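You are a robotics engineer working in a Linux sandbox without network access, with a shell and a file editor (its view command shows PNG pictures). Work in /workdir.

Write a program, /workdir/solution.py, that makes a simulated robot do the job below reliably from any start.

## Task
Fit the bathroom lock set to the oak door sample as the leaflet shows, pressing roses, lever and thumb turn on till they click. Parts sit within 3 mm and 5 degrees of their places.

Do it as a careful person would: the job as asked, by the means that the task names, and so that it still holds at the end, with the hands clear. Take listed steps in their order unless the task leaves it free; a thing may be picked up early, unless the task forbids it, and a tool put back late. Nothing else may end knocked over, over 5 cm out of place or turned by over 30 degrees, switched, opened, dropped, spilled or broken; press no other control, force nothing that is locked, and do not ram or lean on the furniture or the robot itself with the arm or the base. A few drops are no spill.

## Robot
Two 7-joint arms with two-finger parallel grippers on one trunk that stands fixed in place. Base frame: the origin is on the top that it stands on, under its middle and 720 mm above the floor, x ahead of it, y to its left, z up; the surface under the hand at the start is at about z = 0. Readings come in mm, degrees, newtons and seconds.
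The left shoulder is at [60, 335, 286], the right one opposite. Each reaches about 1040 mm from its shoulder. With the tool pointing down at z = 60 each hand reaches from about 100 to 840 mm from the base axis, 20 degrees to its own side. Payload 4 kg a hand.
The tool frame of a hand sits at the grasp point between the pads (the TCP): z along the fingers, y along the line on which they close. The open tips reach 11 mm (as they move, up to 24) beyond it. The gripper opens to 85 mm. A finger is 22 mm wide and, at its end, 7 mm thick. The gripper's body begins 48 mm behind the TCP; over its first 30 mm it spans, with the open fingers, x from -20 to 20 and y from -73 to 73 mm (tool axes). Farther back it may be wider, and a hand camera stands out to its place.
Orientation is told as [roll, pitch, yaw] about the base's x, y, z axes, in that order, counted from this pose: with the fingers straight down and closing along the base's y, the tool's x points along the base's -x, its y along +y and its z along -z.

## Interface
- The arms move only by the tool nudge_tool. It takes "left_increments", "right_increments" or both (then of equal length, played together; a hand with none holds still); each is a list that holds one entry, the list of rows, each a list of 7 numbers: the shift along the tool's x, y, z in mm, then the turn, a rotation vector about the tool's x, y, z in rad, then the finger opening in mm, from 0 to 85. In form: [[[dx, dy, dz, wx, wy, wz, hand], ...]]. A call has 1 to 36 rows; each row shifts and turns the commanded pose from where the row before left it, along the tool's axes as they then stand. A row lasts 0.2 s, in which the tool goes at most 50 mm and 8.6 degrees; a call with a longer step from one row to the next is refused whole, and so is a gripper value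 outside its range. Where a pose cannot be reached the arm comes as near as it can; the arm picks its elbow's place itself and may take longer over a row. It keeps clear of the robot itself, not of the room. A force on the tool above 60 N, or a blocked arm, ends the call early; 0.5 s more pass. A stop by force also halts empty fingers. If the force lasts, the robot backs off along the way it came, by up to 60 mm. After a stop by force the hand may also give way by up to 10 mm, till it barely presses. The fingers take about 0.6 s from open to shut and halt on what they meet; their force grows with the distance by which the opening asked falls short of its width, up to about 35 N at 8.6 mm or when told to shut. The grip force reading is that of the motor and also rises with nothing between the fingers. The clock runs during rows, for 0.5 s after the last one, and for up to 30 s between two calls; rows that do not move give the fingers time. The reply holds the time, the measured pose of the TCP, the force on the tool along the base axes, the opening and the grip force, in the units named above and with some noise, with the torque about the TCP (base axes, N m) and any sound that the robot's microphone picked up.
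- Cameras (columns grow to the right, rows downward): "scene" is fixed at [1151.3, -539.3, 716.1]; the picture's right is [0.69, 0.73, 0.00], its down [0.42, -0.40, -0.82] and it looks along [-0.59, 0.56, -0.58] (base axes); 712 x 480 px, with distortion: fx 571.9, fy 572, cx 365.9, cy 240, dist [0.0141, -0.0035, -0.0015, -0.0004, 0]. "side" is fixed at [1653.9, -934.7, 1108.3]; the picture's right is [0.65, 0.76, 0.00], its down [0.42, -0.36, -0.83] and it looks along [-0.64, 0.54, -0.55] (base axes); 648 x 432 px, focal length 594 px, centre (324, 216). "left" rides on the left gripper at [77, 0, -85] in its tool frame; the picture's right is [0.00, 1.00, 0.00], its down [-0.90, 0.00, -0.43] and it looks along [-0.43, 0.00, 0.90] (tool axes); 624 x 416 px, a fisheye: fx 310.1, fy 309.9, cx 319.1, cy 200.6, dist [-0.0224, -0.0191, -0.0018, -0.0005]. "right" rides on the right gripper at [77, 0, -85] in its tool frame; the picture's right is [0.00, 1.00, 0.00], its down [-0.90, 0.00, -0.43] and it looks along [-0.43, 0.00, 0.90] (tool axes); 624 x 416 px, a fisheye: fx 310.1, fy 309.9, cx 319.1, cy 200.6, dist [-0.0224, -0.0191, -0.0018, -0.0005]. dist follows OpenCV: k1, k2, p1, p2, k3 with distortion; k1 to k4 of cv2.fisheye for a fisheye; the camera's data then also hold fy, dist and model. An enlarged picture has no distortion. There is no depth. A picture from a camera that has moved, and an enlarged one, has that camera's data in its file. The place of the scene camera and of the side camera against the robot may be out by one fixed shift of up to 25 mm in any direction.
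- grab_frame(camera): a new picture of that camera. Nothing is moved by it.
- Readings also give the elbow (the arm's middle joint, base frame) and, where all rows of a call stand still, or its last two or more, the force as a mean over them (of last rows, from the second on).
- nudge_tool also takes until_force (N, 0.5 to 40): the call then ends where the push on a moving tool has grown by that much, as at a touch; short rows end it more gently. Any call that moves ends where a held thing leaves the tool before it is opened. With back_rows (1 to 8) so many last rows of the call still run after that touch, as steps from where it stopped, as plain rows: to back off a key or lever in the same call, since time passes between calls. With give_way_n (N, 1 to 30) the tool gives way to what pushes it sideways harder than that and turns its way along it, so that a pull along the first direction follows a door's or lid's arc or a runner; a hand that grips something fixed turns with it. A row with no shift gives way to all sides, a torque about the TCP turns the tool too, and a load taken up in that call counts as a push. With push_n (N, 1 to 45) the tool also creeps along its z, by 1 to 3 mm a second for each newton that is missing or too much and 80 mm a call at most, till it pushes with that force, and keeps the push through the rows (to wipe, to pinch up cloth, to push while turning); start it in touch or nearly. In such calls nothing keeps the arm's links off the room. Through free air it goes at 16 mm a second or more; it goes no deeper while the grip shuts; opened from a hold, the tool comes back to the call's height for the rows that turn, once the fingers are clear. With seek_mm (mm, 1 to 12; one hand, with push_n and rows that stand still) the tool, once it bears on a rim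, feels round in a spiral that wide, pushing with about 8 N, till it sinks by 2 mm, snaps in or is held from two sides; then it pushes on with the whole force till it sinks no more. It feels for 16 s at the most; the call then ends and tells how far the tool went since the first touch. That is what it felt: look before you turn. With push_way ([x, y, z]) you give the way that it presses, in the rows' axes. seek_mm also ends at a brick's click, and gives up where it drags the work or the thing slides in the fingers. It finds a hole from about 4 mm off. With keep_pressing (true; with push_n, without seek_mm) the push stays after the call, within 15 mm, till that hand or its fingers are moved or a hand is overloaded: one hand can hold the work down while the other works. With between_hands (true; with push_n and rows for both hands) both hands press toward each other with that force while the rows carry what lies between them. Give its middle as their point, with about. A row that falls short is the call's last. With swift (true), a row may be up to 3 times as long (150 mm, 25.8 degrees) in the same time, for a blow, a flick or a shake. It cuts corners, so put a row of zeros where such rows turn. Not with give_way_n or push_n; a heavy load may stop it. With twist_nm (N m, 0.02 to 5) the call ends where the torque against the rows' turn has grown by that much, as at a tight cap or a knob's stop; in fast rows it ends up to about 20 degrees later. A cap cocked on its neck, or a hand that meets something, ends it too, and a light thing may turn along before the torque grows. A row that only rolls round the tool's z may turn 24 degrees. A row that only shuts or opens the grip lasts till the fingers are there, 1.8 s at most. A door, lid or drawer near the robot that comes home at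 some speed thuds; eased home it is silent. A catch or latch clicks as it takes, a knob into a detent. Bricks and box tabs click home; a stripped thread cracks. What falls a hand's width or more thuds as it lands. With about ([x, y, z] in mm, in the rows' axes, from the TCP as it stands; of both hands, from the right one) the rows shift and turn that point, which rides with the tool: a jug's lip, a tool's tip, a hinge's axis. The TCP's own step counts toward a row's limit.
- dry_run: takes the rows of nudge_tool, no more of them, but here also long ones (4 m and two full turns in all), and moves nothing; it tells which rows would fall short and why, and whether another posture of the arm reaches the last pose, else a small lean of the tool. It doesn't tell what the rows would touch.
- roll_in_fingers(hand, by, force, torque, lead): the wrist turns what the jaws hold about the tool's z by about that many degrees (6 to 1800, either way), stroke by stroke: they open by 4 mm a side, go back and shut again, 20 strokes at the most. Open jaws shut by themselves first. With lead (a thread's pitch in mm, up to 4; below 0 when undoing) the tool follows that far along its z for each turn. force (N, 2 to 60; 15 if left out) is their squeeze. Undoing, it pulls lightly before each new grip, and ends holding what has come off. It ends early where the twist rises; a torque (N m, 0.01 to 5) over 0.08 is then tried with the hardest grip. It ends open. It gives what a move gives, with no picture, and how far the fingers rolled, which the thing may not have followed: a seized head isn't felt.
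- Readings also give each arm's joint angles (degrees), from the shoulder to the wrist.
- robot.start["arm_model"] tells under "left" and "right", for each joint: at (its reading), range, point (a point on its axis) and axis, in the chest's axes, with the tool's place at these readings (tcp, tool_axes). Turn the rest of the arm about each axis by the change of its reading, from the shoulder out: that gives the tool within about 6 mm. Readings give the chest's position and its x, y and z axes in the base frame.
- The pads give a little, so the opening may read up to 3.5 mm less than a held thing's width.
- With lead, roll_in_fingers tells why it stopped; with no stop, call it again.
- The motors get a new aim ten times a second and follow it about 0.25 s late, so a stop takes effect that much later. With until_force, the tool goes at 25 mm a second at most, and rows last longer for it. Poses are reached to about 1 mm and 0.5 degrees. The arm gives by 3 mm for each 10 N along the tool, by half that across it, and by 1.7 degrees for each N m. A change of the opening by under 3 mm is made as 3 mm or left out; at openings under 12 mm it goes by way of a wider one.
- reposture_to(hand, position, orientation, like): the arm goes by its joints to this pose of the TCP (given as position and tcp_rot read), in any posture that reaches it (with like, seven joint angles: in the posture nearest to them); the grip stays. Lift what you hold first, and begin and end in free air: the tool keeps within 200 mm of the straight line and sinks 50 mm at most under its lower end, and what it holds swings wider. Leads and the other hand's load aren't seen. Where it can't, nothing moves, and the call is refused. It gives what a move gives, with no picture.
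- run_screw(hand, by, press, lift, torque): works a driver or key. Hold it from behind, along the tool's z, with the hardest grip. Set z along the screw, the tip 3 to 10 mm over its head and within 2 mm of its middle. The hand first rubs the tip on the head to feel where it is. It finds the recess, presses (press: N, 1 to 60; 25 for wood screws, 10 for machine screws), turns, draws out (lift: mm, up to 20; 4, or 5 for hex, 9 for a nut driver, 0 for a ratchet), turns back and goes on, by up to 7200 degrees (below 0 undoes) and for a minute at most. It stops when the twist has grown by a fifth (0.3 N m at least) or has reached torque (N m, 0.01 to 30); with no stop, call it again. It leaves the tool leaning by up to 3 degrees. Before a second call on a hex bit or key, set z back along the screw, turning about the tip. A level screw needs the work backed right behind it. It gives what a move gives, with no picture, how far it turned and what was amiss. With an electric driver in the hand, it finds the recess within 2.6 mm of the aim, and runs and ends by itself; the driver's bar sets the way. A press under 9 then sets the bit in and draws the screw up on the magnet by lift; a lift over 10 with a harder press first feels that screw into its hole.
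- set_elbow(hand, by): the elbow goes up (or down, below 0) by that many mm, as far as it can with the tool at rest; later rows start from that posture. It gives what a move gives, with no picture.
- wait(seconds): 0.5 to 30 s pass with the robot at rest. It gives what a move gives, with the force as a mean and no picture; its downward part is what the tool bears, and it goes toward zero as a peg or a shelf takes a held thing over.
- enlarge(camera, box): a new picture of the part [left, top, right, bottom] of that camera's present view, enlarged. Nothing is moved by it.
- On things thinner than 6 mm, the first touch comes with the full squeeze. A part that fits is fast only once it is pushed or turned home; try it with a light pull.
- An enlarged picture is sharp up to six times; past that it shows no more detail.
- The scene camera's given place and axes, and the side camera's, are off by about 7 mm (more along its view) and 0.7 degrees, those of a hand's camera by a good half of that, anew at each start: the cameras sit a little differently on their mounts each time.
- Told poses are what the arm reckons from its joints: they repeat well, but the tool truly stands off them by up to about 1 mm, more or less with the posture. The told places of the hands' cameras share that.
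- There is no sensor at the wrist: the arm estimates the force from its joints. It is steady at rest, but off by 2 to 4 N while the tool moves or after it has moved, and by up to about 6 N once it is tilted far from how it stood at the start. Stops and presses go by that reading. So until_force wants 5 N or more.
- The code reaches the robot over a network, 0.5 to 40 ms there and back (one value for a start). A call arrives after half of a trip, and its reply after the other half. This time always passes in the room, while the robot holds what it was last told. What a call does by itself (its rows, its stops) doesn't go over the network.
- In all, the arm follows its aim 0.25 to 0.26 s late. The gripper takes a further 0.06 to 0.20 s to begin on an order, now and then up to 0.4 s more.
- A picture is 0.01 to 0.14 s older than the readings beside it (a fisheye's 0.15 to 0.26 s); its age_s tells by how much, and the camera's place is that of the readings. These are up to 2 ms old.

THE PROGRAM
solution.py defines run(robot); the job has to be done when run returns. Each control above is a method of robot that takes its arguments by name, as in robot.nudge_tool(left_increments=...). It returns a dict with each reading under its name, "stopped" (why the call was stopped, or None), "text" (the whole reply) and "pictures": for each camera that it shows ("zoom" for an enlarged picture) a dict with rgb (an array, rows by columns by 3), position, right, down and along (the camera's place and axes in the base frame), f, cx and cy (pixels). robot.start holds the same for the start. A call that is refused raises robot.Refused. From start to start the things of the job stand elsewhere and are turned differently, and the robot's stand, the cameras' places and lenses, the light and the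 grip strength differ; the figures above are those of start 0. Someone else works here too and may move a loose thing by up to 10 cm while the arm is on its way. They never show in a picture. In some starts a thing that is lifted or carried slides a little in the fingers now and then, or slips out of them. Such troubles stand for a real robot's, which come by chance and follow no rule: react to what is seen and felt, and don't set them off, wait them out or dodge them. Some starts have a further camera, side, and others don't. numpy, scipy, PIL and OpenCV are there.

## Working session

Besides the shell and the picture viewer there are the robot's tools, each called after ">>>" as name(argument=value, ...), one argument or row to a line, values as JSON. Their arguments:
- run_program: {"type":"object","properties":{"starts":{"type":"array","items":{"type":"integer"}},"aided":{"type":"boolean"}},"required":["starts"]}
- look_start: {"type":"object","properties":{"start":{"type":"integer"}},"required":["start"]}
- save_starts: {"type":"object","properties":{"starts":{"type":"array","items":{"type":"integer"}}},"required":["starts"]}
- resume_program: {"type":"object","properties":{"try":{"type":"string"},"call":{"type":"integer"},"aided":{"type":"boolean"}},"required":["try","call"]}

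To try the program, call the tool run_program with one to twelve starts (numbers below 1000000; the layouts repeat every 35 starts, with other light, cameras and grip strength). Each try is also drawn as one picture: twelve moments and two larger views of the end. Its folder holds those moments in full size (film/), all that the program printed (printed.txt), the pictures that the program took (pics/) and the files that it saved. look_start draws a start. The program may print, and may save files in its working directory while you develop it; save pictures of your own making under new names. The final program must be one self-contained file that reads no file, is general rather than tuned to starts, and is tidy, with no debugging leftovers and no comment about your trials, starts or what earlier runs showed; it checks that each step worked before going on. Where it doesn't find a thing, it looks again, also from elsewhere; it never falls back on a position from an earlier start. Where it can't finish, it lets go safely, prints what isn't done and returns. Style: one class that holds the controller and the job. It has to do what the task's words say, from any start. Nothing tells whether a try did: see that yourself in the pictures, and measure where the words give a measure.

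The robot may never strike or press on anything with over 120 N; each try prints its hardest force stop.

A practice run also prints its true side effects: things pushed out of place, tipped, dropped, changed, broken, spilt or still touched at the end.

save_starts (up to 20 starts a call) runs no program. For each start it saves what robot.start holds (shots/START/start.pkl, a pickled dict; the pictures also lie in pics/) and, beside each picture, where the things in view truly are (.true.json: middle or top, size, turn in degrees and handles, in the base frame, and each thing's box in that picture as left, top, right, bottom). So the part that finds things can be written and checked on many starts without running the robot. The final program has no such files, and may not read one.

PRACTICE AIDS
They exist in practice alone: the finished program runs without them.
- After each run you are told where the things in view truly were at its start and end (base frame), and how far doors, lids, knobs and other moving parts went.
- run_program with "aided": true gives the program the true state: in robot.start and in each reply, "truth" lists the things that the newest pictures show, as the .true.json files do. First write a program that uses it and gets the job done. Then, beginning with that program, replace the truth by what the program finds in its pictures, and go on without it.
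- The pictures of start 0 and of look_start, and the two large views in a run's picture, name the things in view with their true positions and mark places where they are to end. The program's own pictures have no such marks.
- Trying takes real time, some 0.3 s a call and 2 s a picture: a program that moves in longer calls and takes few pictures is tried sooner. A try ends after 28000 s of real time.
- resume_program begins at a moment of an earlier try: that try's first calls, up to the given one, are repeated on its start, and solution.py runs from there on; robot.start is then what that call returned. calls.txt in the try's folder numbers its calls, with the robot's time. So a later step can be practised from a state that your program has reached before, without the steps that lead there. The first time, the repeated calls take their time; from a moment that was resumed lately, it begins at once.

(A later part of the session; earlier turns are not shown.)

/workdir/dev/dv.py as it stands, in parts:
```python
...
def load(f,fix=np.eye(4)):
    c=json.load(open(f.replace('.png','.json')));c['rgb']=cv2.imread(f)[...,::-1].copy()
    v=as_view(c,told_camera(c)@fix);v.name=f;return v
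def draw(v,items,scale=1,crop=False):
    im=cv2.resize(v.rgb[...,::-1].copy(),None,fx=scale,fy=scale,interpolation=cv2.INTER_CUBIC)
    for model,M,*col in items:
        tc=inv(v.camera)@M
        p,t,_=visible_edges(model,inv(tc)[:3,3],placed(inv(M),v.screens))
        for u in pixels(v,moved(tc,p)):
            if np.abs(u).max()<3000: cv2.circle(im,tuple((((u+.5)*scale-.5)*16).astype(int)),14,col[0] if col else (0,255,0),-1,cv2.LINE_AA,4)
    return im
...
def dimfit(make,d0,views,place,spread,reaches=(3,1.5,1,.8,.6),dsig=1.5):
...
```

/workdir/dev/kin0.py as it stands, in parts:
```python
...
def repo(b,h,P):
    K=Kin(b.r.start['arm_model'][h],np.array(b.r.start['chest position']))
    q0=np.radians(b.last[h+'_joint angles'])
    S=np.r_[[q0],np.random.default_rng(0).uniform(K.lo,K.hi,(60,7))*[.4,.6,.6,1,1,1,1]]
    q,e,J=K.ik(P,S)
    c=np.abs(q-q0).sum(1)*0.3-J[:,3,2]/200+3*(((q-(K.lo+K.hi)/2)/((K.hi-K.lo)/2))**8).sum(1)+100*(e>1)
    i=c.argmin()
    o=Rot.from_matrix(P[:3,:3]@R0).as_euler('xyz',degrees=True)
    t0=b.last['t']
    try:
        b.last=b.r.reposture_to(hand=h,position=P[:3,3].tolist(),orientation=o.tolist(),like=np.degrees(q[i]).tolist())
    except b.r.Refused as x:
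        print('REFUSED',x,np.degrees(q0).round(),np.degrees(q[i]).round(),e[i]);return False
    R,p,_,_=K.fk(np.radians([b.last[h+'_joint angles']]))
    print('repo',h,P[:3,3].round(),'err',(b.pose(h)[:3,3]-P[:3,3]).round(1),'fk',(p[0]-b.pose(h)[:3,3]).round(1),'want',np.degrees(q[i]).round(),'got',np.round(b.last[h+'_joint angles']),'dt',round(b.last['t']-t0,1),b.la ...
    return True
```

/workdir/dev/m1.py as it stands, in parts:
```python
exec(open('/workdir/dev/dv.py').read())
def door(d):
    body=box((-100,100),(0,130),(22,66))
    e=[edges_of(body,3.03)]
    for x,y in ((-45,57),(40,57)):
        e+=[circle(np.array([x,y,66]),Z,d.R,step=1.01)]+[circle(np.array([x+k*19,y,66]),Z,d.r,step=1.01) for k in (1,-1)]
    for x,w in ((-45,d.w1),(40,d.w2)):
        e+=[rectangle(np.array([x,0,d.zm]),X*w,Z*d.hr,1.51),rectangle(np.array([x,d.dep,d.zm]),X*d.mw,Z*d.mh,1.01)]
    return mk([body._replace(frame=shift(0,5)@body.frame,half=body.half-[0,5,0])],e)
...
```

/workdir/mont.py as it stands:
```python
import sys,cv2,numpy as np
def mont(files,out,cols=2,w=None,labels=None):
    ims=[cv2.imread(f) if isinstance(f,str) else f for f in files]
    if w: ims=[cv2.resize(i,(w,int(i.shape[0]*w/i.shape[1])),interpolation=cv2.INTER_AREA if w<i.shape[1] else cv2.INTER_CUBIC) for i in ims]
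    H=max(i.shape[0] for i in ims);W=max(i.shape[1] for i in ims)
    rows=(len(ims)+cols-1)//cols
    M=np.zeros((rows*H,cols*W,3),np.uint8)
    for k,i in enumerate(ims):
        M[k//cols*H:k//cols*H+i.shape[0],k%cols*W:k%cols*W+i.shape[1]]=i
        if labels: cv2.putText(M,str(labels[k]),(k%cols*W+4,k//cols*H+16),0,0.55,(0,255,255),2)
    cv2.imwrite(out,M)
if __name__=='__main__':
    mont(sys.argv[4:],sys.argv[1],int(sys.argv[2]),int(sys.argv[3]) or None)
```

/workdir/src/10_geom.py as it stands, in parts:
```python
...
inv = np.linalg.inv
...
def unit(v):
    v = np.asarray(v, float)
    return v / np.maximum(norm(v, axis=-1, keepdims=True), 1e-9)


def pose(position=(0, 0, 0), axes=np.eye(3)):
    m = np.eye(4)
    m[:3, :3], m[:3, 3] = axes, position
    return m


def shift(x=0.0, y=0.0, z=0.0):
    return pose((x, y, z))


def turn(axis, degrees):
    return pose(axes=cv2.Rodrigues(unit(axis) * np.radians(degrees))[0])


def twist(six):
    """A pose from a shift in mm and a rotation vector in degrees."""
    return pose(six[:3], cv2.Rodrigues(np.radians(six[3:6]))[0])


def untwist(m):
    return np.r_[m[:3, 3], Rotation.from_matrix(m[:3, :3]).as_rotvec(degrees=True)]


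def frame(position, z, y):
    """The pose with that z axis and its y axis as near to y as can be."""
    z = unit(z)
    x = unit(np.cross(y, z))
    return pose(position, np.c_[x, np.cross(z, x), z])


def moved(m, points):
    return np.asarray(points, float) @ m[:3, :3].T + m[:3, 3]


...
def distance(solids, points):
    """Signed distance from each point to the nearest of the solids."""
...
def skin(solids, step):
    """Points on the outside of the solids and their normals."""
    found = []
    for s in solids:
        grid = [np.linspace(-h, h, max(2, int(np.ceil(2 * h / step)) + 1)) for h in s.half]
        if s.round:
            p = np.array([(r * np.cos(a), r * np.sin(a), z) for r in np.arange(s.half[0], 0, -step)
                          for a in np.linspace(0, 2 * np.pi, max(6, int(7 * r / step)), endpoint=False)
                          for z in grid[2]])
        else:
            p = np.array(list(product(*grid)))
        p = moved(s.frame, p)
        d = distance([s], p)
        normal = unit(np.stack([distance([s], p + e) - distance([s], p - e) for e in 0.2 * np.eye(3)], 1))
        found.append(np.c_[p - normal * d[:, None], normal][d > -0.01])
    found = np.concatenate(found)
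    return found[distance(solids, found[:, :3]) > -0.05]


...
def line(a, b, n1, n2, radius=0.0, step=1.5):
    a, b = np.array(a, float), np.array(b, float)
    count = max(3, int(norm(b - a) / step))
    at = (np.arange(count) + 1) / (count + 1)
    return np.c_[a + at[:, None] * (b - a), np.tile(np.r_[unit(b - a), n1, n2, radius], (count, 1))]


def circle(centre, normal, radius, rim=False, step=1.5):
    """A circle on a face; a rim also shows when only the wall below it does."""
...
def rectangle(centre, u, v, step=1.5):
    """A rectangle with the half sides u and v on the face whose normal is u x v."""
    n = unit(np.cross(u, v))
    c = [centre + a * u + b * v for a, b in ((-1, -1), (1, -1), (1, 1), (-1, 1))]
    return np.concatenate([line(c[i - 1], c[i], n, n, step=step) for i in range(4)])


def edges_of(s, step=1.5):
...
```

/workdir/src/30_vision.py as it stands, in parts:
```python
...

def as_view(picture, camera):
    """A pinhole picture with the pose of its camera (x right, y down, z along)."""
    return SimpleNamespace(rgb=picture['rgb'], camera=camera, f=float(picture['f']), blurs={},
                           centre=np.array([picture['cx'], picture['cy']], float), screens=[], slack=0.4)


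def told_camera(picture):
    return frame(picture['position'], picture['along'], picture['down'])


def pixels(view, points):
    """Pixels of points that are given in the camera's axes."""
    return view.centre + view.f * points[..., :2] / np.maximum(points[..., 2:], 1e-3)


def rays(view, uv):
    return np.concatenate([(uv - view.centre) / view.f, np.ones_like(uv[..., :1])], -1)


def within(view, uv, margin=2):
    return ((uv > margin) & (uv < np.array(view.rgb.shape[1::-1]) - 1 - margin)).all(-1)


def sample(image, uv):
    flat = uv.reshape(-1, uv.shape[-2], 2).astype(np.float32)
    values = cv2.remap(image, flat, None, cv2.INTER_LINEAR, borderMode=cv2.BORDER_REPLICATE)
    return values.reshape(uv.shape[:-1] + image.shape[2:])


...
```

View /workdir/v/a.png

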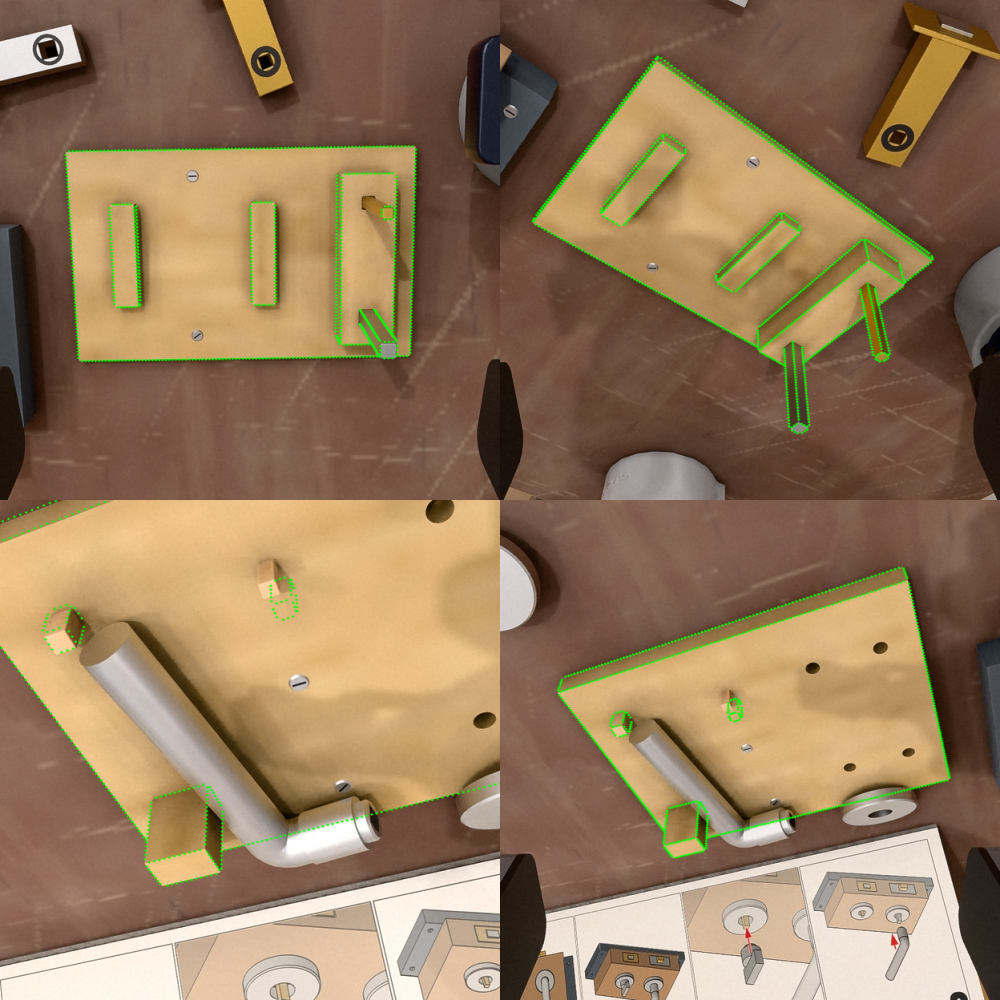

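View /workdir/v/b.png

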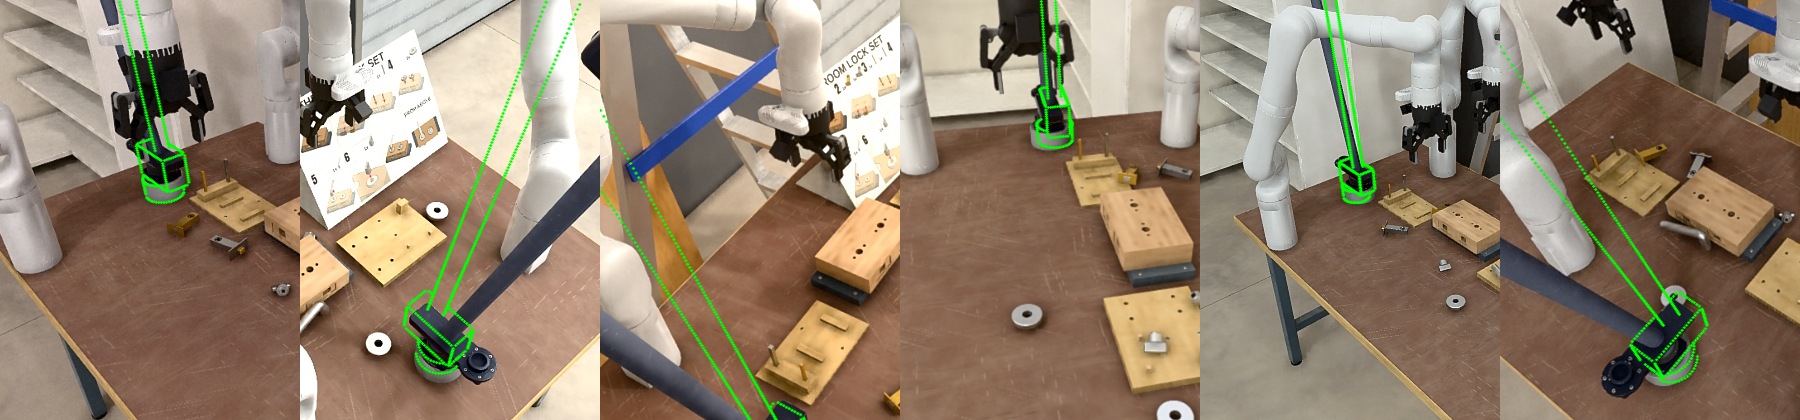

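```bash
cd /workdir
cat > src/20_models.py <<'E'


# ---------------------------------------------------------------- the things, measured in mm
# Door axes: origin on the table under the middle of the mortised edge, y into the door.

DOOR_TOP, MORTISE_Z, BACKSET, ROSE_TOP = 66.0, 44.0, 57.0, 75.0
LATCH_X, BOLT_X, LUG_X = -45.0, 40.0, 19.0
LADDER_Y = 372.0


def shape(solids, edges, **more):
    points = skin(solids, 3.0 if max(s.half.max() for s in solids) < 80 else 12.0)
    middle = (points[:, :3].min(0) + points[:, :3].max(0)) / 2
    return SimpleNamespace(solids=solids, edges=np.concatenate(edges), points=points[:, :3], normals=points[:, 3:],
                           middle=middle, radius=norm(points[:, :3] - middle, axis=1).max(), **more)


def door_shape():
    body = box((-100, 100), (0, 130), (22, DOOR_TOP))
    edges = [edges_of(body, 3)]
    for x, recess in ((LATCH_X, 29.3), (BOLT_X, 22.8)):
        edges += [circle(np.array([x + dx, BACKSET, DOOR_TOP]), Z, r, step=1)
                  for dx, r in ((0, 7.7), (LUG_X, 3.05), (-LUG_X, 3.05))]
        edges.append(rectangle(np.array([x, 0, MORTISE_Z]), recess * X, 13.25 * Z, 3))
    return shape([body], edges)


def tube_shape(plate, tongue, tongue_fillet, ring, square, colour):
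    """Latch or bolt: origin in the middle of the faceplate's front, y along the body."""
    solids = [box((-10, 10), (3, 73), (-8, 8)), box((-plate, plate), (0, 3), (-12.5, 12.5), 0.8),
              box((-8, 8), (-tongue, 1), (-5.5, 5.5), tongue_fillet)]
    edges = [edges_of(s, 1.2) for s in solids]
    for up in (1, -1):
        follower = np.array([0, BACKSET, 8.0 * up])
        edges += [circle(follower, up * Z, 8.15, step=0.8), circle(follower, up * Z, ring, step=1.2),
                  rectangle(follower, up * square * X, square * Y, 1.0)]
    return shape(solids, edges, colour=colour, lean=25)


def spindle_shape(half, length, colour):
    """Origin in the middle of the lower end."""
    bar = box((-half, half), (-half, half), (0, length))
    return shape([bar], [edges_of(bar, 0.8)], colour=colour, lean=180)


def rose_shape():
    """Origin in the middle of the underside, the two lugs along x."""
    disc = rod((0, 0, 0), (0, 0, 8), 26)
    lugs = [rod((x, 0, -9), (x, 0, 0), 2.75) for x in (-LUG_X, LUG_X)]
    faces = [circle(9 * Z, Z, 25, step=1.2), circle(9 * Z, Z, 8.45, step=0.8), circle(0 * Z, -Z, 8.45, step=0.8)]
    rose = shape([disc] + lugs, [edges_of(disc, 1.5)] + faces, colour='steel', lean=30)
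    solid = norm(rose.points[:, :2], axis=1) > 8.5
    rose.points, rose.normals = rose.points[solid], rose.normals[solid]
    rose.lugs = SimpleNamespace(solids=rose.solids, edges=np.concatenate([edges_of(s, 0.7) for s in lugs]))
    return rose


def socket_parts(square, hub_radius, hub_top):
    solids = [rod((0, 0, 1), (0, 0, 5), 8), rod((0, 0, 5), (0, 0, hub_top), hub_radius)]
    edges = [edges_of(s, 1.0) for s in solids]
    return solids, edges + [circle(0 * Z, -Z, 7.1, step=1.0), rectangle(0 * Z, square * Y, square * X, 0.5)]


def lever_shape():
    """Origin in the mouth of the socket, the grip along y."""
    solids, edges = socket_parts(4.35, 10.5, 27)
    bend = [(0, 10 - 10 * np.cos(a), 30.5 + 10 * np.sin(a)) for a in np.radians([0, 30, 60, 90])]
    spine = [(0, 0, 27)] + bend + [(0, 115, 40.5)]
    for a, b in zip(spine, spine[1:]):
        solids.append(rod(a, b, 9))
        edges.append(line(a, b, 0 * Z, 0 * Z, 9, 0.7))
    return shape(solids, edges + [circle(np.array(spine[-1]), Y, 9, True, 1.0)], colour='steel', lean=180)


def thumb_turn_shape():
    """Origin in the mouth of the socket, the wing along y."""
    solids, edges = socket_parts(3.4, 11.5, 18)
    wing = box((-4.5, 4.5), (-18, 18), (16, 33), 3)
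    return shape(solids + [wing], edges + [edges_of(wing, 0.6)], colour='steel', lean=180)


def leaflet_shape():
    """The stand is a tent; its printed side faces -y."""
    foot, ridge, back = np.array([0, -96.0, 0]), np.array([0, 38.0, 265]), np.array([0, 96.0, 0])
    sheets = [Solid(frame((a + b) / 2, b - a, X), np.array([1, 210, norm(b - a) / 2]), 0.0, False)
              for a, b in ((foot, ridge), (back, ridge))]
    return shape(sheets, [rectangle((foot + ridge) / 2 + 1.2 * Z, 210 * X, (ridge - foot) / 2, 4)])


DOOR, LEAFLET = door_shape(), leaflet_shape()
BOARDS = [box((-355, -155), (-30, 95), (0, 6)), box((155, 355), (-50, 105), (0, 14))]
PLINTH = box((-125, 125), (10, 130), (0, 22))
FIXTURES = DOOR.solids + BOARDS + [
    PLINTH, box((-340, -310), (-15, 81), (6, 26)), box((-274, -260), (0, 60), (6, 14)),
    box((-194, -180), (0, 60), (6, 14)), box((318, 342), (66, 82), (14, 45)),
    box((262, 268), (-18, -12), (14, 26)), box((326, 334), (-24, -16), (14, 26))]
SHAPES = {'latch': tube_shape(28.5, 11, 2.5, 6.2, 4.5, 'steel'), 'bolt': tube_shape(22, 2, 0.6, 4.8, 3.5, 'brass'),
          'thick spindle': spindle_shape(4, 80, 'steel'), 'thin spindle': spindle_shape(3, 72, 'brass'),
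          'rose': rose_shape(), 'lever': lever_shape(), 'thumb turn': thumb_turn_shape()}
SPINDLE_RACK = {'thick spindle': shift(-325, 65, 6), 'thin spindle': shift(-325, 0, 6)}

# The robot: its mast and arm columns in the base frame, a hand in the tool frame.

DOWN = np.diag([-1.0, 1.0, -1.0, 1.0])
MAST = [rod((0, 0, 0), (0, 0, 50), 47), box((-100, 68), (-30, 30), (45, 128)), rod((5, 0, 100), (-200, 0, 900), 20)]


def tip_reach(gap):
    """How far the fingertips stand beyond the grasp point."""
    return np.sqrt(57.5 ** 2 - (gap / 2 - 5.7) ** 2) - 33.1


def fingers(gap):
    tip, solids = tip_reach(gap), []
    for k in (1, -1):
        def span(a, b):
            return sorted((k * (gap / 2 + a), k * (gap / 2 + b)))
        solids += [box((-11, 11), span(0, 7.5), (tip - 38, tip)), box((-9, 9), span(7, 14), (tip - 40, tip - 6)),
                   box((-19, 19), span(2, 16), (tip - 52, tip - 37)),
                   rod((0, k * (gap / 2 + 21), tip - 47), (0, k * (53 + gap / 11), -62 - 0.3 * gap), 12)]
        solids += [rod((x, k * (gap / 2 + 8), tip - 44), (x, k * 13, -77), 7) for x in (-12, 12)]
    return solids


PALM = [box((-20, 20), (-42, 42), (-98, -62)), rod((0, 0, -95), (0, 0, -200), 39), box((62, 92), (-13, 13), (-110, -79)),
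        box((35, 65), (-8, 8), (-118, -96)), box((-53, -26), (-18, 18), (-118, -78)), box((30, 74), (-46, 46), (-162, -126))]
E
cat > src/25_kin.py <<'E'


# ---------------------------------------------------------------- arm kinematics (degrees)

def arm_chain(model, chest):
    axes = unit(model['axis'])
    cross = np.array([np.cross(np.eye(3), a) for a in axes])
    low, high = np.array(model['range']).T
    tool_axes = Rotation.from_matrix(np.array(model['tool_axes']).T).as_matrix()
    return SimpleNamespace(zero=np.array(model['at']), axes=axes, points=np.add(model['point'], chest), cross=cross,
                           square=cross @ cross, low=low, high=high, tool=pose(np.add(model['tcp'], chest), tool_axes))


def forward(chain, q):
    """Tool poses, joint points and joint axes for many postures."""
    angle = np.radians(q - chain.zero)[:, :, None, None]
    turns = np.eye(3) + np.sin(angle) * chain.cross + (1 - np.cos(angle)) * chain.square
    m = np.tile(np.eye(4), (len(q), 1, 1))
    points, axes = np.empty((2, len(q), 7, 3))
    for i in range(7):
        points[:, i] = m[:, :3, :3] @ chain.points[i] + m[:, :3, 3]
        axes[:, i] = m[:, :3, :3] @ chain.axes[i]
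        m[:, :3, :3] = m[:, :3, :3] @ turns[:, i]
        m[:, :3, 3] = points[:, i] - m[:, :3, :3] @ chain.points[i]
    return m @ chain.tool, points, axes


def limit_room(chain, q):
    return np.minimum(q - chain.low, chain.high - q)


def inverse(chain, goals, q, rounds=30, comfort=True):
    """Postures that reach the goals from the seeds q, and which of them got there.
    With comfort, the spare freedom lifts the elbow and keeps the joints off their ends."""
    q = np.array(q, float)
    for k in range(rounds + 1):
        tool, points, axes = forward(chain, q)
        spin = Rotation.from_matrix(goals[..., :3, :3] @ tool[:, :3, :3].transpose(0, 2, 1), assume_valid=True) \
            if False else Rotation.from_matrix(goals[..., :3, :3] @ tool[:, :3, :3].transpose(0, 2, 1))
        error = np.c_[(goals[..., :3, 3] - tool[:, :3, 3]) / 300, spin.as_rotvec()]
        if k == rounds:
            return q, (norm(error, axis=1) < 0.004) & (limit_room(chain, q).min(1) > 3)
        jt = np.concatenate([np.cross(axes, tool[:, None, :3, 3] - points) / 300, axes], 2)
        wish = np.zeros_like(q)
        if comfort and 4 < k < rounds - 5:
            inward = np.sign(chain.low + chain.high - 2 * q)
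            wish = 0.45 * inward * np.clip(1 - limit_room(chain, q) / 35, 0, 1.2) ** 2
            wish[:, :3] += np.cross(axes[:, :3], points[:, 3:4] - points[:, :3])[:, :, 2] / 900
        j = jt.transpose(0, 2, 1)
        step = wish + (jt @ np.linalg.solve(j @ jt + 5e-4 * np.eye(6), error[..., None] - j @ wish[..., None]))[..., 0]
        q += np.degrees(step / np.maximum(1, np.abs(step).max(1, keepdims=True) / 0.6))
        q[:, 3] = np.maximum(q[:, 3], 6)
        if comfort:
            q = (q + 180) % 360 - 180


def seeds(chain, goals, now):
    """For each goal: the present posture, and elbow-up ones with the wrist bent either way."""
    wrist = goals[:, :3, 3] - 310 * goals[:, :3, 2] - chain.points[0]
    heading = np.degrees(np.arctan2(wrist[:, 1], wrist[:, 0])) * chain.axes[0, 2]
    found = [np.tile(now, (len(goals), 1))]
    for swing, bend in ((0, 60), (0, -60), (35, 60), (-35, 60)):
        found.append(np.tile([0.0, 25, swing, 95, 0, bend, 0], (len(goals), 1)))
        found[-1][:, 0] = heading - 0.7 * swing * chain.axes[0, 2] * chain.axes[2, 2] / abs(chain.axes[2, 2])
    return np.stack(found, 1)


def strain(chain, q):
    """How awkward postures are: joints near their ends, a stretched arm, a low or swung elbow."""
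    _, points, _ = forward(chain, q)
    shoulder, elbow, wrist = points[:, 1], points[:, 3], points[:, 5]
    flat = np.abs(unit(np.cross(elbow - shoulder, wrist - shoulder))[:, 2])
    ends = (np.clip(1 - limit_room(chain, q) / 28, 0, 1) ** 2).sum(1)
    return 5 * ends + 1.5 * flat ** 2 + np.clip((330 - elbow[:, 2]) / 60, 0, None) + (np.abs(q[:, 4]) > 130)


def arm_balls(points):
    """Centres of 48 mm balls that cover upper arm, forearm and wrist, from the joint points."""
    chain = [(1, 3, 6), (3, 5, 6), (5, 6, 3)]
    return np.concatenate([points[:, a, None] + np.linspace(0, 1, n + 1)[1:, None]
                           * (points[:, b] - points[:, a])[:, None] for a, b, n in chain], 1)


def between(a, b, step=45.0, degrees=8.0):
    """Poses on the straight way from a (left out) to b."""
    spin = untwist(inv(a) @ b)[3:]
    way = b[:3, 3] - a[:3, 3]
    count = int(max(1, np.ceil(norm(way) / step), np.ceil(norm(spin) / degrees)))
    return [pose(way * k / count) @ a @ twist(np.r_[0, 0, 0, spin * k / count]) for k in range(1, count + 1)]
E
python - <<'E'
s=open('src/25_kin.py').read()
s=s.replace("""Rotation.from_matrix(goals[..., :3, :3] @ tool[:, :3, :3].transpose(0, 2, 1), assume_valid=True) \\
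            if False else ""","")
open('src/25_kin.py','w').write(s)
E
python - <<'E'
import time;t=time.time()
exec(open('/workdir/dev/dv.py').read());print(time.time()-t)
print({k:(len(s.points),len(s.edges),s.middle) for k,s in SHAPES.items()})
st=pickle.load(open('shots/0/start.pkl','rb'))
import re
ch={h:arm_chain(st['arm_model'][h],st['chest position']) for h in ('left','right')}
# controller model test on run 004
L=[l for l in open('runs/004_start0/printed.txt') if l.startswith('go right')]
Q=[st['right_joint angles']]+[eval(re.search(r'q (\[.*?\])',l).group(1)) for l in L]
c=ch['right']
for a,b in list(zip(Q,Q[1:]))[:3]+list(zip(Q,Q[1:]))[12:19]:
    A,B=forward(c,np.array([a,b]))[0];q=np.array([a])
    for P in between(A,B,10,2): q,ok=inverse(c,P,q,2,False)
    print(np.array(b).round(),(q[0]-b).round())
for h in ch:
    c=ch[h]
    G=np.array([shift(x,y,30)@turn(Z,yaw)@DOWN for x in (120,300,500,700) for y in (-200,0,200) for yaw in range(0,360,30)])
    t=time.time();S=seeds(c,G,st[h+'_joint angles']);q,ok=inverse(c,np.repeat(G,5,0),S.reshape(-1,7));s=np.where(ok,strain(c,q),99).reshape(-1,5)
    print(h,time.time()-t,ok.reshape(-1,5).mean(0));print(s.min(1).reshape(-1,12).round(1))
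E
```

```text
0.5041670799255371
{'latch': (1193, 960, array([ 0., 31.,  0.])), 'bolt': (1041, 902, array([ 0. , 35.5,  0. ])), 'thick spindle': (344, 480, array([ 0.,  0., 40.])), 'thin spindle': (202, 416, array([ 0.,  0., 36.])), 'rose': (678, 488, array([ 0. ,  0. , -0.5])), 'lever': (1441, 626, array([ 0.  , 52.25, 25.25])), 'thumb turn': (518, 666, array([ 0.,  0., 17.]))}
[ 29.  55. -41.  46.  20.  95. 122.] [ 0. -0.  0.  0. -0. -0.  0.]
[ 37.  37. -36.  82.  32.  66. 101.] [-0.  0. -0. -0.  0.  0. -0.]
[ 21.  40. -50.  82.  34.  69. 150.] [ 0. -0.  0.  0. -0. -0.  0.]
[ 23.  70. -86.  90.  62. 105. 157.] [  2.  15. -20.   0.  11.  18.  -9.]
[ -19.   78. -108.  132.   78.   77.  154.] [ 0.  1. -0.  0.  0.  1. -0.]
[ 11.  39. -78. 138.  80.  54.  64.] [ -0.  16. -15.  -0.   2.  22.  -5.]
[  -2.  109. -138.  122.   83.  117.  176.] [-21. -37.  44.  -1. -17. -55.  18.]
[ 32.  70. -92. 105.  55. 100. 132.] [  4.  16. -18.   0.   7.  19. -13.]
[   0.   58. -105.  145.   72.   65.  122.] [ 5. 10. -8.  0. -0. 14. -6.]
[  10.  106. -140.  131.   68.  118.  176.] [-19. -24.  29.  -1.  -2. -37.  18.]
left 0.08594346046447754 [0.81 0.83 0.83 0.83 0.83]
[[ 0.   0.   0.   0.   0.   0.   0.   0.   0.   0.4  0.   0. ]
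 [ 0.7  0.7  0.7  0.7  0.7  0.7  0.7  0.7  0.7  0.8  0.7  0.7]
 [99.  99.  99.  99.  99.  99.  99.  99.  99.  99.  99.  99. ]
 [ 0.   0.   0.   0.   0.   0.   0.   0.   0.   0.   0.8  0. ]
 [ 0.   0.   0.   0.   0.   0.   0.   0.   0.   0.   0.1  0. ]
 [ 2.9  2.9  2.9  2.9  2.9  2.9  2.9  2.9  2.9  2.9  3.   2.9]
 [ 0.   0.   0.   0.   0.   0.   0.   0.   0.   0.   1.2  0.4]
 [ 0.   0.   0.   0.   0.   0.   0.   0.   0.   0.   0.   0.6]
 [ 0.1  0.   0.   0.   0.   0.   0.   0.   0.   0.   0.   0.1]
 [99.  99.  99.  99.  99.  99.  99.  99.  99.  99.  99.  99. ]
 [ 0.6  0.4  0.4  0.4  0.4  0.4  0.4  0.4  0.4  0.4  0.4  2. ]
 [ 0.8  0.   0.   0.   0.   0.   0.   0.   0.   0.   0.   0.2]]
right 0.09147334098815918 [0.81 0.83 0.83 0.83 0.83]
[[99.  99.  99.  99.  99.  99.  99.  99.  99.  99.  99.  99. ]
 [ 0.7  0.7  0.7  0.8  0.7  0.7  0.7  0.7  0.7  0.7  0.7  0.7]
 [ 0.   0.   0.   0.4  0.   0.   0.   0.   0.   0.   0.   0. ]
 [ 2.9  2.9  3.   2.9  2.9  2.9  2.9  2.9  2.9  2.9  2.9  2.9]
 [ 0.   0.   0.1  0.   0.   0.   0.   0.   0.   0.   0.   0. ]
 [ 0.   0.   0.8  0.   0.   0.   0.   0.   0.   0.   0.   0. ]
 [ 0.1  0.1  0.   0.   0.   0.   0.   0.   0.   0.   0.   0. ]
 [ 0.   0.6  0.   0.   0.   0.   0.   0.   0.   0.   0.   0. ]
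 [ 0.   0.4  1.2  0.   0.   0.   0.   0.   0.   0.   0.   0. ]
 [ 0.8  0.2  0.   0.   0.   0.   0.   0.   0.   0.   0.   0. ]
 [ 0.6  2.   0.4  0.4  0.4  0.4  0.4  0.4  0.4  0.4  0.4  0.4]
 [99.  99.  99.  99.  99.  99.  99.  99.  99.  99.  99.  99. ]]
```

```bash
cd /workdir
python - <<'E'
s=open('src/10_geom.py').read()
a=s.index("        grid = [np.linspace(-h, h");b=s.index("        p = moved(s.frame, p)\n")
s=s[:a]+'''        grid = [np.linspace(-h, h, int(np.ceil(2 * h / step)) + 1) for h in s.half]
        if s.round:
            p = np.array([(r * np.cos(a), r * np.sin(a), z) for r in np.arange(s.half[0], 0, -step)
                          for a in np.linspace(0, 2 * np.pi, max(6, int(7 * r / step)), endpoint=False)
                          for z in (grid[2] if r == s.half[0] else grid[2][[0, -1]])])
        else:
            faces = [np.meshgrid(*(g[[0, -1]] if i == k else g for i, g in enumerate(grid))) for k in range(3)]
            p = np.unique(np.concatenate([np.reshape(f, (3, -1)).T for f in faces]), axis=0)
'''+s[b:]
s=s.replace("normal * d[:, None], normal][d > -0.01])","normal * d[:, None], normal])")
open('src/10_geom.py','w').write(s)
s=open('src/30_vision.py').read()
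a=s.index("def as_view");b=s.index("def rays")
s=s[:a]+'''def as_view(picture, camera):
    """A picture with the pose of its camera (x right, y down, z along)."""
    lens = picture['dist'] if picture.get('model') == 'fisheye' else None
    return SimpleNamespace(rgb=picture['rgb'], camera=camera, f=float(picture['f']), lens=lens, blurs={},
                           centre=np.array([picture['cx'], picture['cy']], float), screens=[], slack=0.4)


def told_camera(picture):
    return frame(picture['position'], picture['along'], picture['down'])


def pixels(view, points):
    """Pixels of points that are given in the camera's axes."""
    if view.lens is None:
        return view.centre + view.f * points[..., :2] / np.maximum(points[..., 2:], 1e-3)
    angle = np.minimum(np.arccos(unit(points)[..., 2:]), 1.4)
    return view.centre + view.f * unit(points[..., :2]) * angle * np.polyval([*view.lens[::-1], 1], angle ** 2)


def project(view, points):
    return pixels(view, moved(inv(view.camera), points))


'''+s[b:]
open('src/30_vision.py','w').write(s)
E
cat > src/35_find.py <<'E'


# ---------------------------------------------------------------- finding things

def ramp(value, low, high):
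    return np.clip((value - low) / (high - low), 0, 1)


def tones(view, table_points):
    """Log brightness, redness and yellowness of each pixel, counted from the table's."""
    r, g, b = np.moveaxis(np.log(cv2.GaussianBlur(view.rgb.astype(np.float32), (0, 0), 1.0) + 8), 2, 0)
    image = np.dstack([(r + g + b) / 3, r - g, g - b])
    uv = project(view, table_points)
    uv = uv[within(view, uv)][:30000]
    values = sample(image, uv[None])[0] if len(uv) > 20 else image[::5, ::5].reshape(-1, 3)
    values = values[values[:, 0] > np.log(45)] if (values[:, 0] > np.log(45)).sum() > 20 else values
    reddest = values[values[:, 1] - values[:, 2] >= np.percentile(values[:, 1] - values[:, 2], 55)]
    return image - np.median(reddest, 0)


def ground(xs, ys, z, step):
    x, y = np.meshgrid(np.arange(*xs, step), np.arange(*ys, step))
    return np.dstack([x, y, np.full(x.shape, float(z))])


def find_station(views):
    """A rough pose of the door, from the wooden tops of the door and its two boards."""
    step, xs, ys = 8, (-400, 1400), (-900, 900)
    layers = []
    for height in (DOOR_TOP, 10):
        grid = ground(xs, ys, height, step)
        layer = np.zeros(grid.shape[:2], np.float32)
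        for view in views:
            tone = tones(view, ground((150, 550), (-250, 250), 0, 10).reshape(-1, 3))
            wood = ramp(tone[..., 2], 0.1, 0.22) * ramp(tone[..., 0], 0.1, 0.3)
            uv = project(view, grid)
            layer += (sample(wood, uv) - 0.4) * within(view, uv) * (sample(view.rgb.max(2), uv) > 35)
        layers.append(layer)
    patch = ground((-416, 417), (-416, 417), 0, step)
    best = (-np.inf, None)
    for heading in range(0, 360, 3):
        local = moved(turn(Z, -heading), patch)
        to_door, to_boards = distance(DOOR.solids, local + 40 * Z), distance(BOARDS, local + 3 * Z)
        rims = (to_door < 30) & (to_boards > 25), (to_boards < 45) & (to_door > 45)
        score = sum(cv2.filter2D(layer, -1, np.where(d < 0, 1, -0.7 * rim).astype(np.float32),
                                 borderType=cv2.BORDER_CONSTANT)
                    for layer, d, rim in zip(layers, (to_door, to_boards), rims))
        row, column = np.unravel_index(score.argmax(), score.shape)
        if score.max() > best[0]:
            best = score.max(), shift(xs[0] + step * column, ys[0] + step * row) @ turn(Z, heading)
    return best[1]
E
cat >> dev/dv.py <<'E'
def truth(st):
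    th={}
    for s in (st%35,st%35+35):
        for f in glob.glob(f'/workdir/shots/{s}/pics/*.true.json'):
            for t in json.load(open(f))['things']: th[(t['name'],tuple(t['centre']))]=t
    return [th[k] for k in sorted(th)]
def true_door(st):
    t=[t for t in truth(st) if t['name']=='thin spindle'][0]
    return shift(*t['centre'][:2])@turn(Z,t['yaw'])@shift(325,0)
E
python - <<'E'
exec(open('/workdir/dev/dv.py').read())
for st in range(40):
    s=pickle.load(open(f'shots/{st}/start.pkl','rb'));t=time.time()
    V={k:as_view(p,told_camera(p)) for k,p in s['pictures'].items()}
    out=[untwist(inv(true_door(st))@find_station([V[k] for k in ks]))[[0,1,5]].round() for ks in (('scene','left','right'),('scene',))]
    print(st,*out,round(time.time()-t,1),s['left_position'],s['left_tcp_rot'],s['right_position'],V['left'].rgb.shape[:2],V['left'].f,untwist(inv(pose(s['left_position'],Rotation.from_euler('xyz',s['left_tcp_rot'],degrees=True).as_matrix())@DOWN)@V['left'].camera)[:3].round())
E
```

```text
0 [ 2. -6.  3.] [-6.  2.  0.] 1.7 [417.1, 193.5, 334.7] [0.0, 0.0, 0.1] [426.6, -171.4, 336.0] (416, 624) 310.1 [ 78.   1. -85.]
1 [-496.   50. -177.] [32. 10.  0.] 1.6 [424.5, 176.6, 271.8] [0.0, 0.0, 0.0] [501.5, -209.4, 297.0] (416, 624) 310.1 [ 78.   0. -85.]
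2 [-368.  282.  -81.] [-16.   2.   0.] 1.6 [426.3, 171.0, 353.2] [0.0, -0.1, 0.2] [426.1, -173.2, 310.8] (416, 624) 310.1 [ 78.  -0. -85.]
3 [-6. -6.  3.] [-14.   2.   0.] 1.6 [474.5, 409.4, 295.0] [0.0, 0.0, -0.1] [447.6, -108.4, 317.9] (416, 624) 310.1 [ 77.  -1. -85.]
4 [ 0. 10.  0.] [-16.  10.   0.] 1.6 [467.6, 277.3, 291.6] [0.0, 0.0, 0.0] [438.0, -140.9, 265.4] (416, 624) 310.1 [ 76.   1. -85.]
5 [-4. -2. -0.] [ -4. -10.  -0.] 1.6 [412.7, 471.0, 281.8] [-0.1, 0.0, -0.1] [373.9, -42.1, 336.0] (416, 624) 310.1 [ 76.  -0. -85.]
6 [ 2. 18. -3.] [26. 26.  0.] 1.6 [387.2, 248.1, 325.6] [0.1, 0.1, 0.1] [456.1, -61.0, 364.9] (416, 624) 310.1 [ 77.  -1. -85.]
7 [512.  10. 171.] [-8.  2.  0.] 1.6 [461.2, 287.3, 267.4] [0.0, 0.0, 0.1] [456.3, -58.4, 263.1] (416, 624) 310.1 [ 78.  -0. -85.]
8 [-520.   58.  -12.] [-8.  2.  0.] 1.6 [393.3, 237.5, 350.8] [0.0, 0.0, -0.1] [446.6, -110.3, 303.4] (416, 624) 310.1 [ 76.   0. -85.]
9 [-520.    2. -171.] [ -8. -22.   0.] 1.7 [422.0, 181.3, 333.0] [0.1, 0.0, -0.1] [437.0, -142.2, 342.8] (416, 624) 310.1 [ 77.  -0. -85.]
10 [0. 2. 0.] [-8.  2.  0.] 1.6 [399.6, 227.9, 365.9] [0.0, 0.0, 0.1] [492.6, -229.6, 279.4] (416, 624) 310.1 [ 76.   1. -85.]
11 [ 0. -6.  3.] [ 0. -6.  0.] 1.6 [525.6, 337.2, 285.2] [0.0, -0.1, 0.1] [440.5, -132.7, 337.8] (416, 624) 310.1 [ 77.  -1. -85.]
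12 [-496.   74.  177.] [8. 2. 0.] 1.6 [476.7, 260.8, 272.6] [0.0, 0.0, 0.0] [440.1, -133.1, 264.0] (416, 624) 310.1 [ 77.  -1. -84.]
13 [0. 2. 0.] [-16.  10.   0.] 1.6 [411.5, 206.2, 320.2] [0.0, 0.0, 0.0] [363.8, -97.4, 346.3] (416, 624) 310.1 [ 77.   1. -85.]
14 [ 0. -6.  0.] [8. 2. 0.] 1.6 [509.3, 330.8, 312.2] [0.0, 0.0, 0.0] [440.0, -134.8, 333.1] (416, 624) 310.1 [ 78.   0. -85.]
15 [0. 2. 3.] [-8.  2.  0.] 1.6 [466.0, 280.9, 326.3] [0.0, -0.1, 0.0] [425.0, -175.2, 338.1] (416, 624) 310.1 [ 76.   0. -85.]
16 [ 0. 10.  3.] [-32.  10.   0.] 1.6 [392.2, 239.9, 322.6] [0.0, 0.0, 0.0] [358.2, -115.1, 370.6] (416, 624) 310.1 [ 76.   0. -85.]
17 [-514.   34. -174.] [  6. -14.   0.] 1.7 [334.0, 173.1, 363.2] [0.0, 0.0, 0.1] [451.2, -85.9, 293.0] (416, 624) 310.1 [ 77.   1. -85.]
18 [ 0. -6.  0.] [  8. -14.   0.] 1.6 [404.0, 219.9, 319.3] [0.0, 0.0, -0.1] [449.6, -97.8, 308.8] (416, 624) 310.1 [ 78.   0. -85.]
19 [0. 2. 0.] [0. 2. 0.] 1.7 [410.9, 206.8, 334.4] [0.0, -0.1, 0.0] [362.5, -100.2, 357.3] (416, 624) 310.1 [ 78.  -0. -85.]
20 [-22.  10.  -3.] [-22.  26.   0.] 1.6 [336.3, 167.6, 363.2] [-0.1, 0.1, 0.1] [441.9, -127.0, 331.5] (416, 624) 310.1 [ 76.   0. -85.]
21 [-496.  -30.    9.] [ 8. 18.  0.] 1.6 [472.8, 267.9, 330.1] [0.0, 0.0, 0.0] [447.9, -105.3, 305.5] (416, 624) 310.1 [ 76.   1. -85.]
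22 [ -5. 843.  93.] [-198.  798.  -48.] 1.6 [430.7, 162.5, 305.8] [0.0, 0.0, -0.2] [485.4, -244.4, 333.0] (416, 624) 310.1 [ 76.  -0. -85.]
23 [-496.   50. -177.] [-16.  10.   0.] 1.5 [381.7, 256.5, 341.2] [0.0, 0.0, 0.0] [374.0, -42.8, 321.2] (416, 624) 310.1 [ 76.   0. -85.]
24 [-504.   18. -171.] [-16.  -6.   0.] 1.6 [388.7, 245.2, 353.1] [0.0, 0.0, 0.0] [367.1, -82.5, 347.6] (416, 624) 310.1 [ 77.   1. -85.]
25 [-504.   34. -177.] [ -8. -14.   0.] 1.6 [428.1, 335.2, 303.3] [0.0, -0.1, 0.0] [451.9, -86.1, 339.2] (416, 624) 310.1 [ 78.   0. -85.]
26 [-512.   34. -174.] [-8. -6.  0.] 1.6 [463.5, 283.8, 340.2] [0.0, -0.1, 0.0] [374.3, -35.0, 294.8] (416, 624) 310.1 [ 77.   1. -85.]
27 [-504.   74.  177.] [ 0. -6.  0.] 1.6 [415.3, 198.0, 333.5] [-0.1, -0.1, 0.1] [446.6, -111.3, 332.2] (416, 624) 310.1 [ 76.   1. -85.]
28 [-512.   50. -177.] [-16.  10.   0.] 1.7 [418.1, 191.5, 305.1] [0.0, 0.0, 0.1] [489.8, -236.4, 278.0] (416, 624) 310.1 [ 76.  -1. -85.]
29 [ 712. -598.  -33.] [-8. 18.  0.] 1.6 [407.3, 212.4, 356.2] [0.0, 0.0, 0.1] [450.6, -88.1, 272.6] (416, 624) 310.1 [ 77.   1. -85.]
30 [-512.   50. -177.] [-64.  74. 177.] 1.6 [445.5, 312.1, 346.2] [0.0, -0.1, 0.1] [429.1, -165.9, 317.4] (416, 624) 310.1 [ 78.   0. -84.]
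31 [-488.  146.  159.] [-8.  2.  0.] 1.6 [423.0, 180.1, 306.4] [0.0, 0.0, 0.0] [356.5, -119.6, 367.6] (416, 624) 310.1 [ 77.   1. -85.]
32 [-6. 18.  0.] [-14.  18.   0.] 1.7 [403.2, 221.3, 330.9] [-0.1, 0.0, 0.0] [427.3, -170.2, 266.4] (416, 624) 310.1 [ 78.   0. -85.]
33 [ 0. 10.  3.] [-16.  18.   0.] 1.7 [424.4, 177.2, 286.0] [0.0, 0.0, 0.0] [412.6, -203.2, 344.0] (416, 624) 310.1 [ 78.  -1. -85.]
34 [-16.   2.   0.] [-16.   2.   0.] 1.6 [473.6, 265.7, 326.1] [0.0, 0.1, -0.1] [367.1, -85.0, 330.8] (416, 624) 310.1 [ 76.   1. -85.]
35 [-6.  2.  0.] [-14.   2.   0.] 1.6 [409.8, 208.9, 361.0] [0.0, 0.0, 0.0] [417.3, -193.8, 365.7] (416, 624) 310.1 [ 77.   1. -85.]
36 [-512.   26.   -6.] [-8.  2.  3.] 1.6 [436.2, 145.3, 306.7] [0.0, 0.0, 0.0] [424.2, -175.4, 333.1] (416, 624) 310.1 [ 76.   1. -85.]
37 [-544.   34. -171.] [-24.  18.   0.] 1.7 [479.4, 256.0, 293.4] [0.0, 0.0, 0.0] [430.1, -162.4, 280.6] (416, 624) 310.1 [ 76.   0. -85.]
38 [ 10. -14.   3.] [ 26. -14.   3.] 1.6 [414.8, 351.4, 270.7] [0.0, -0.1, -0.1] [365.7, -87.3, 366.1] (416, 624) 310.1 [ 78.  -1. -85.]
39 [-8. 26.  0.] [-16.  26.   0.] 1.6 [429.7, 163.6, 268.2] [0.0, 0.0, 0.0] [495.1, -225.1, 284.1] (416, 624) 310.1 [ 76.   0. -85.]
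```

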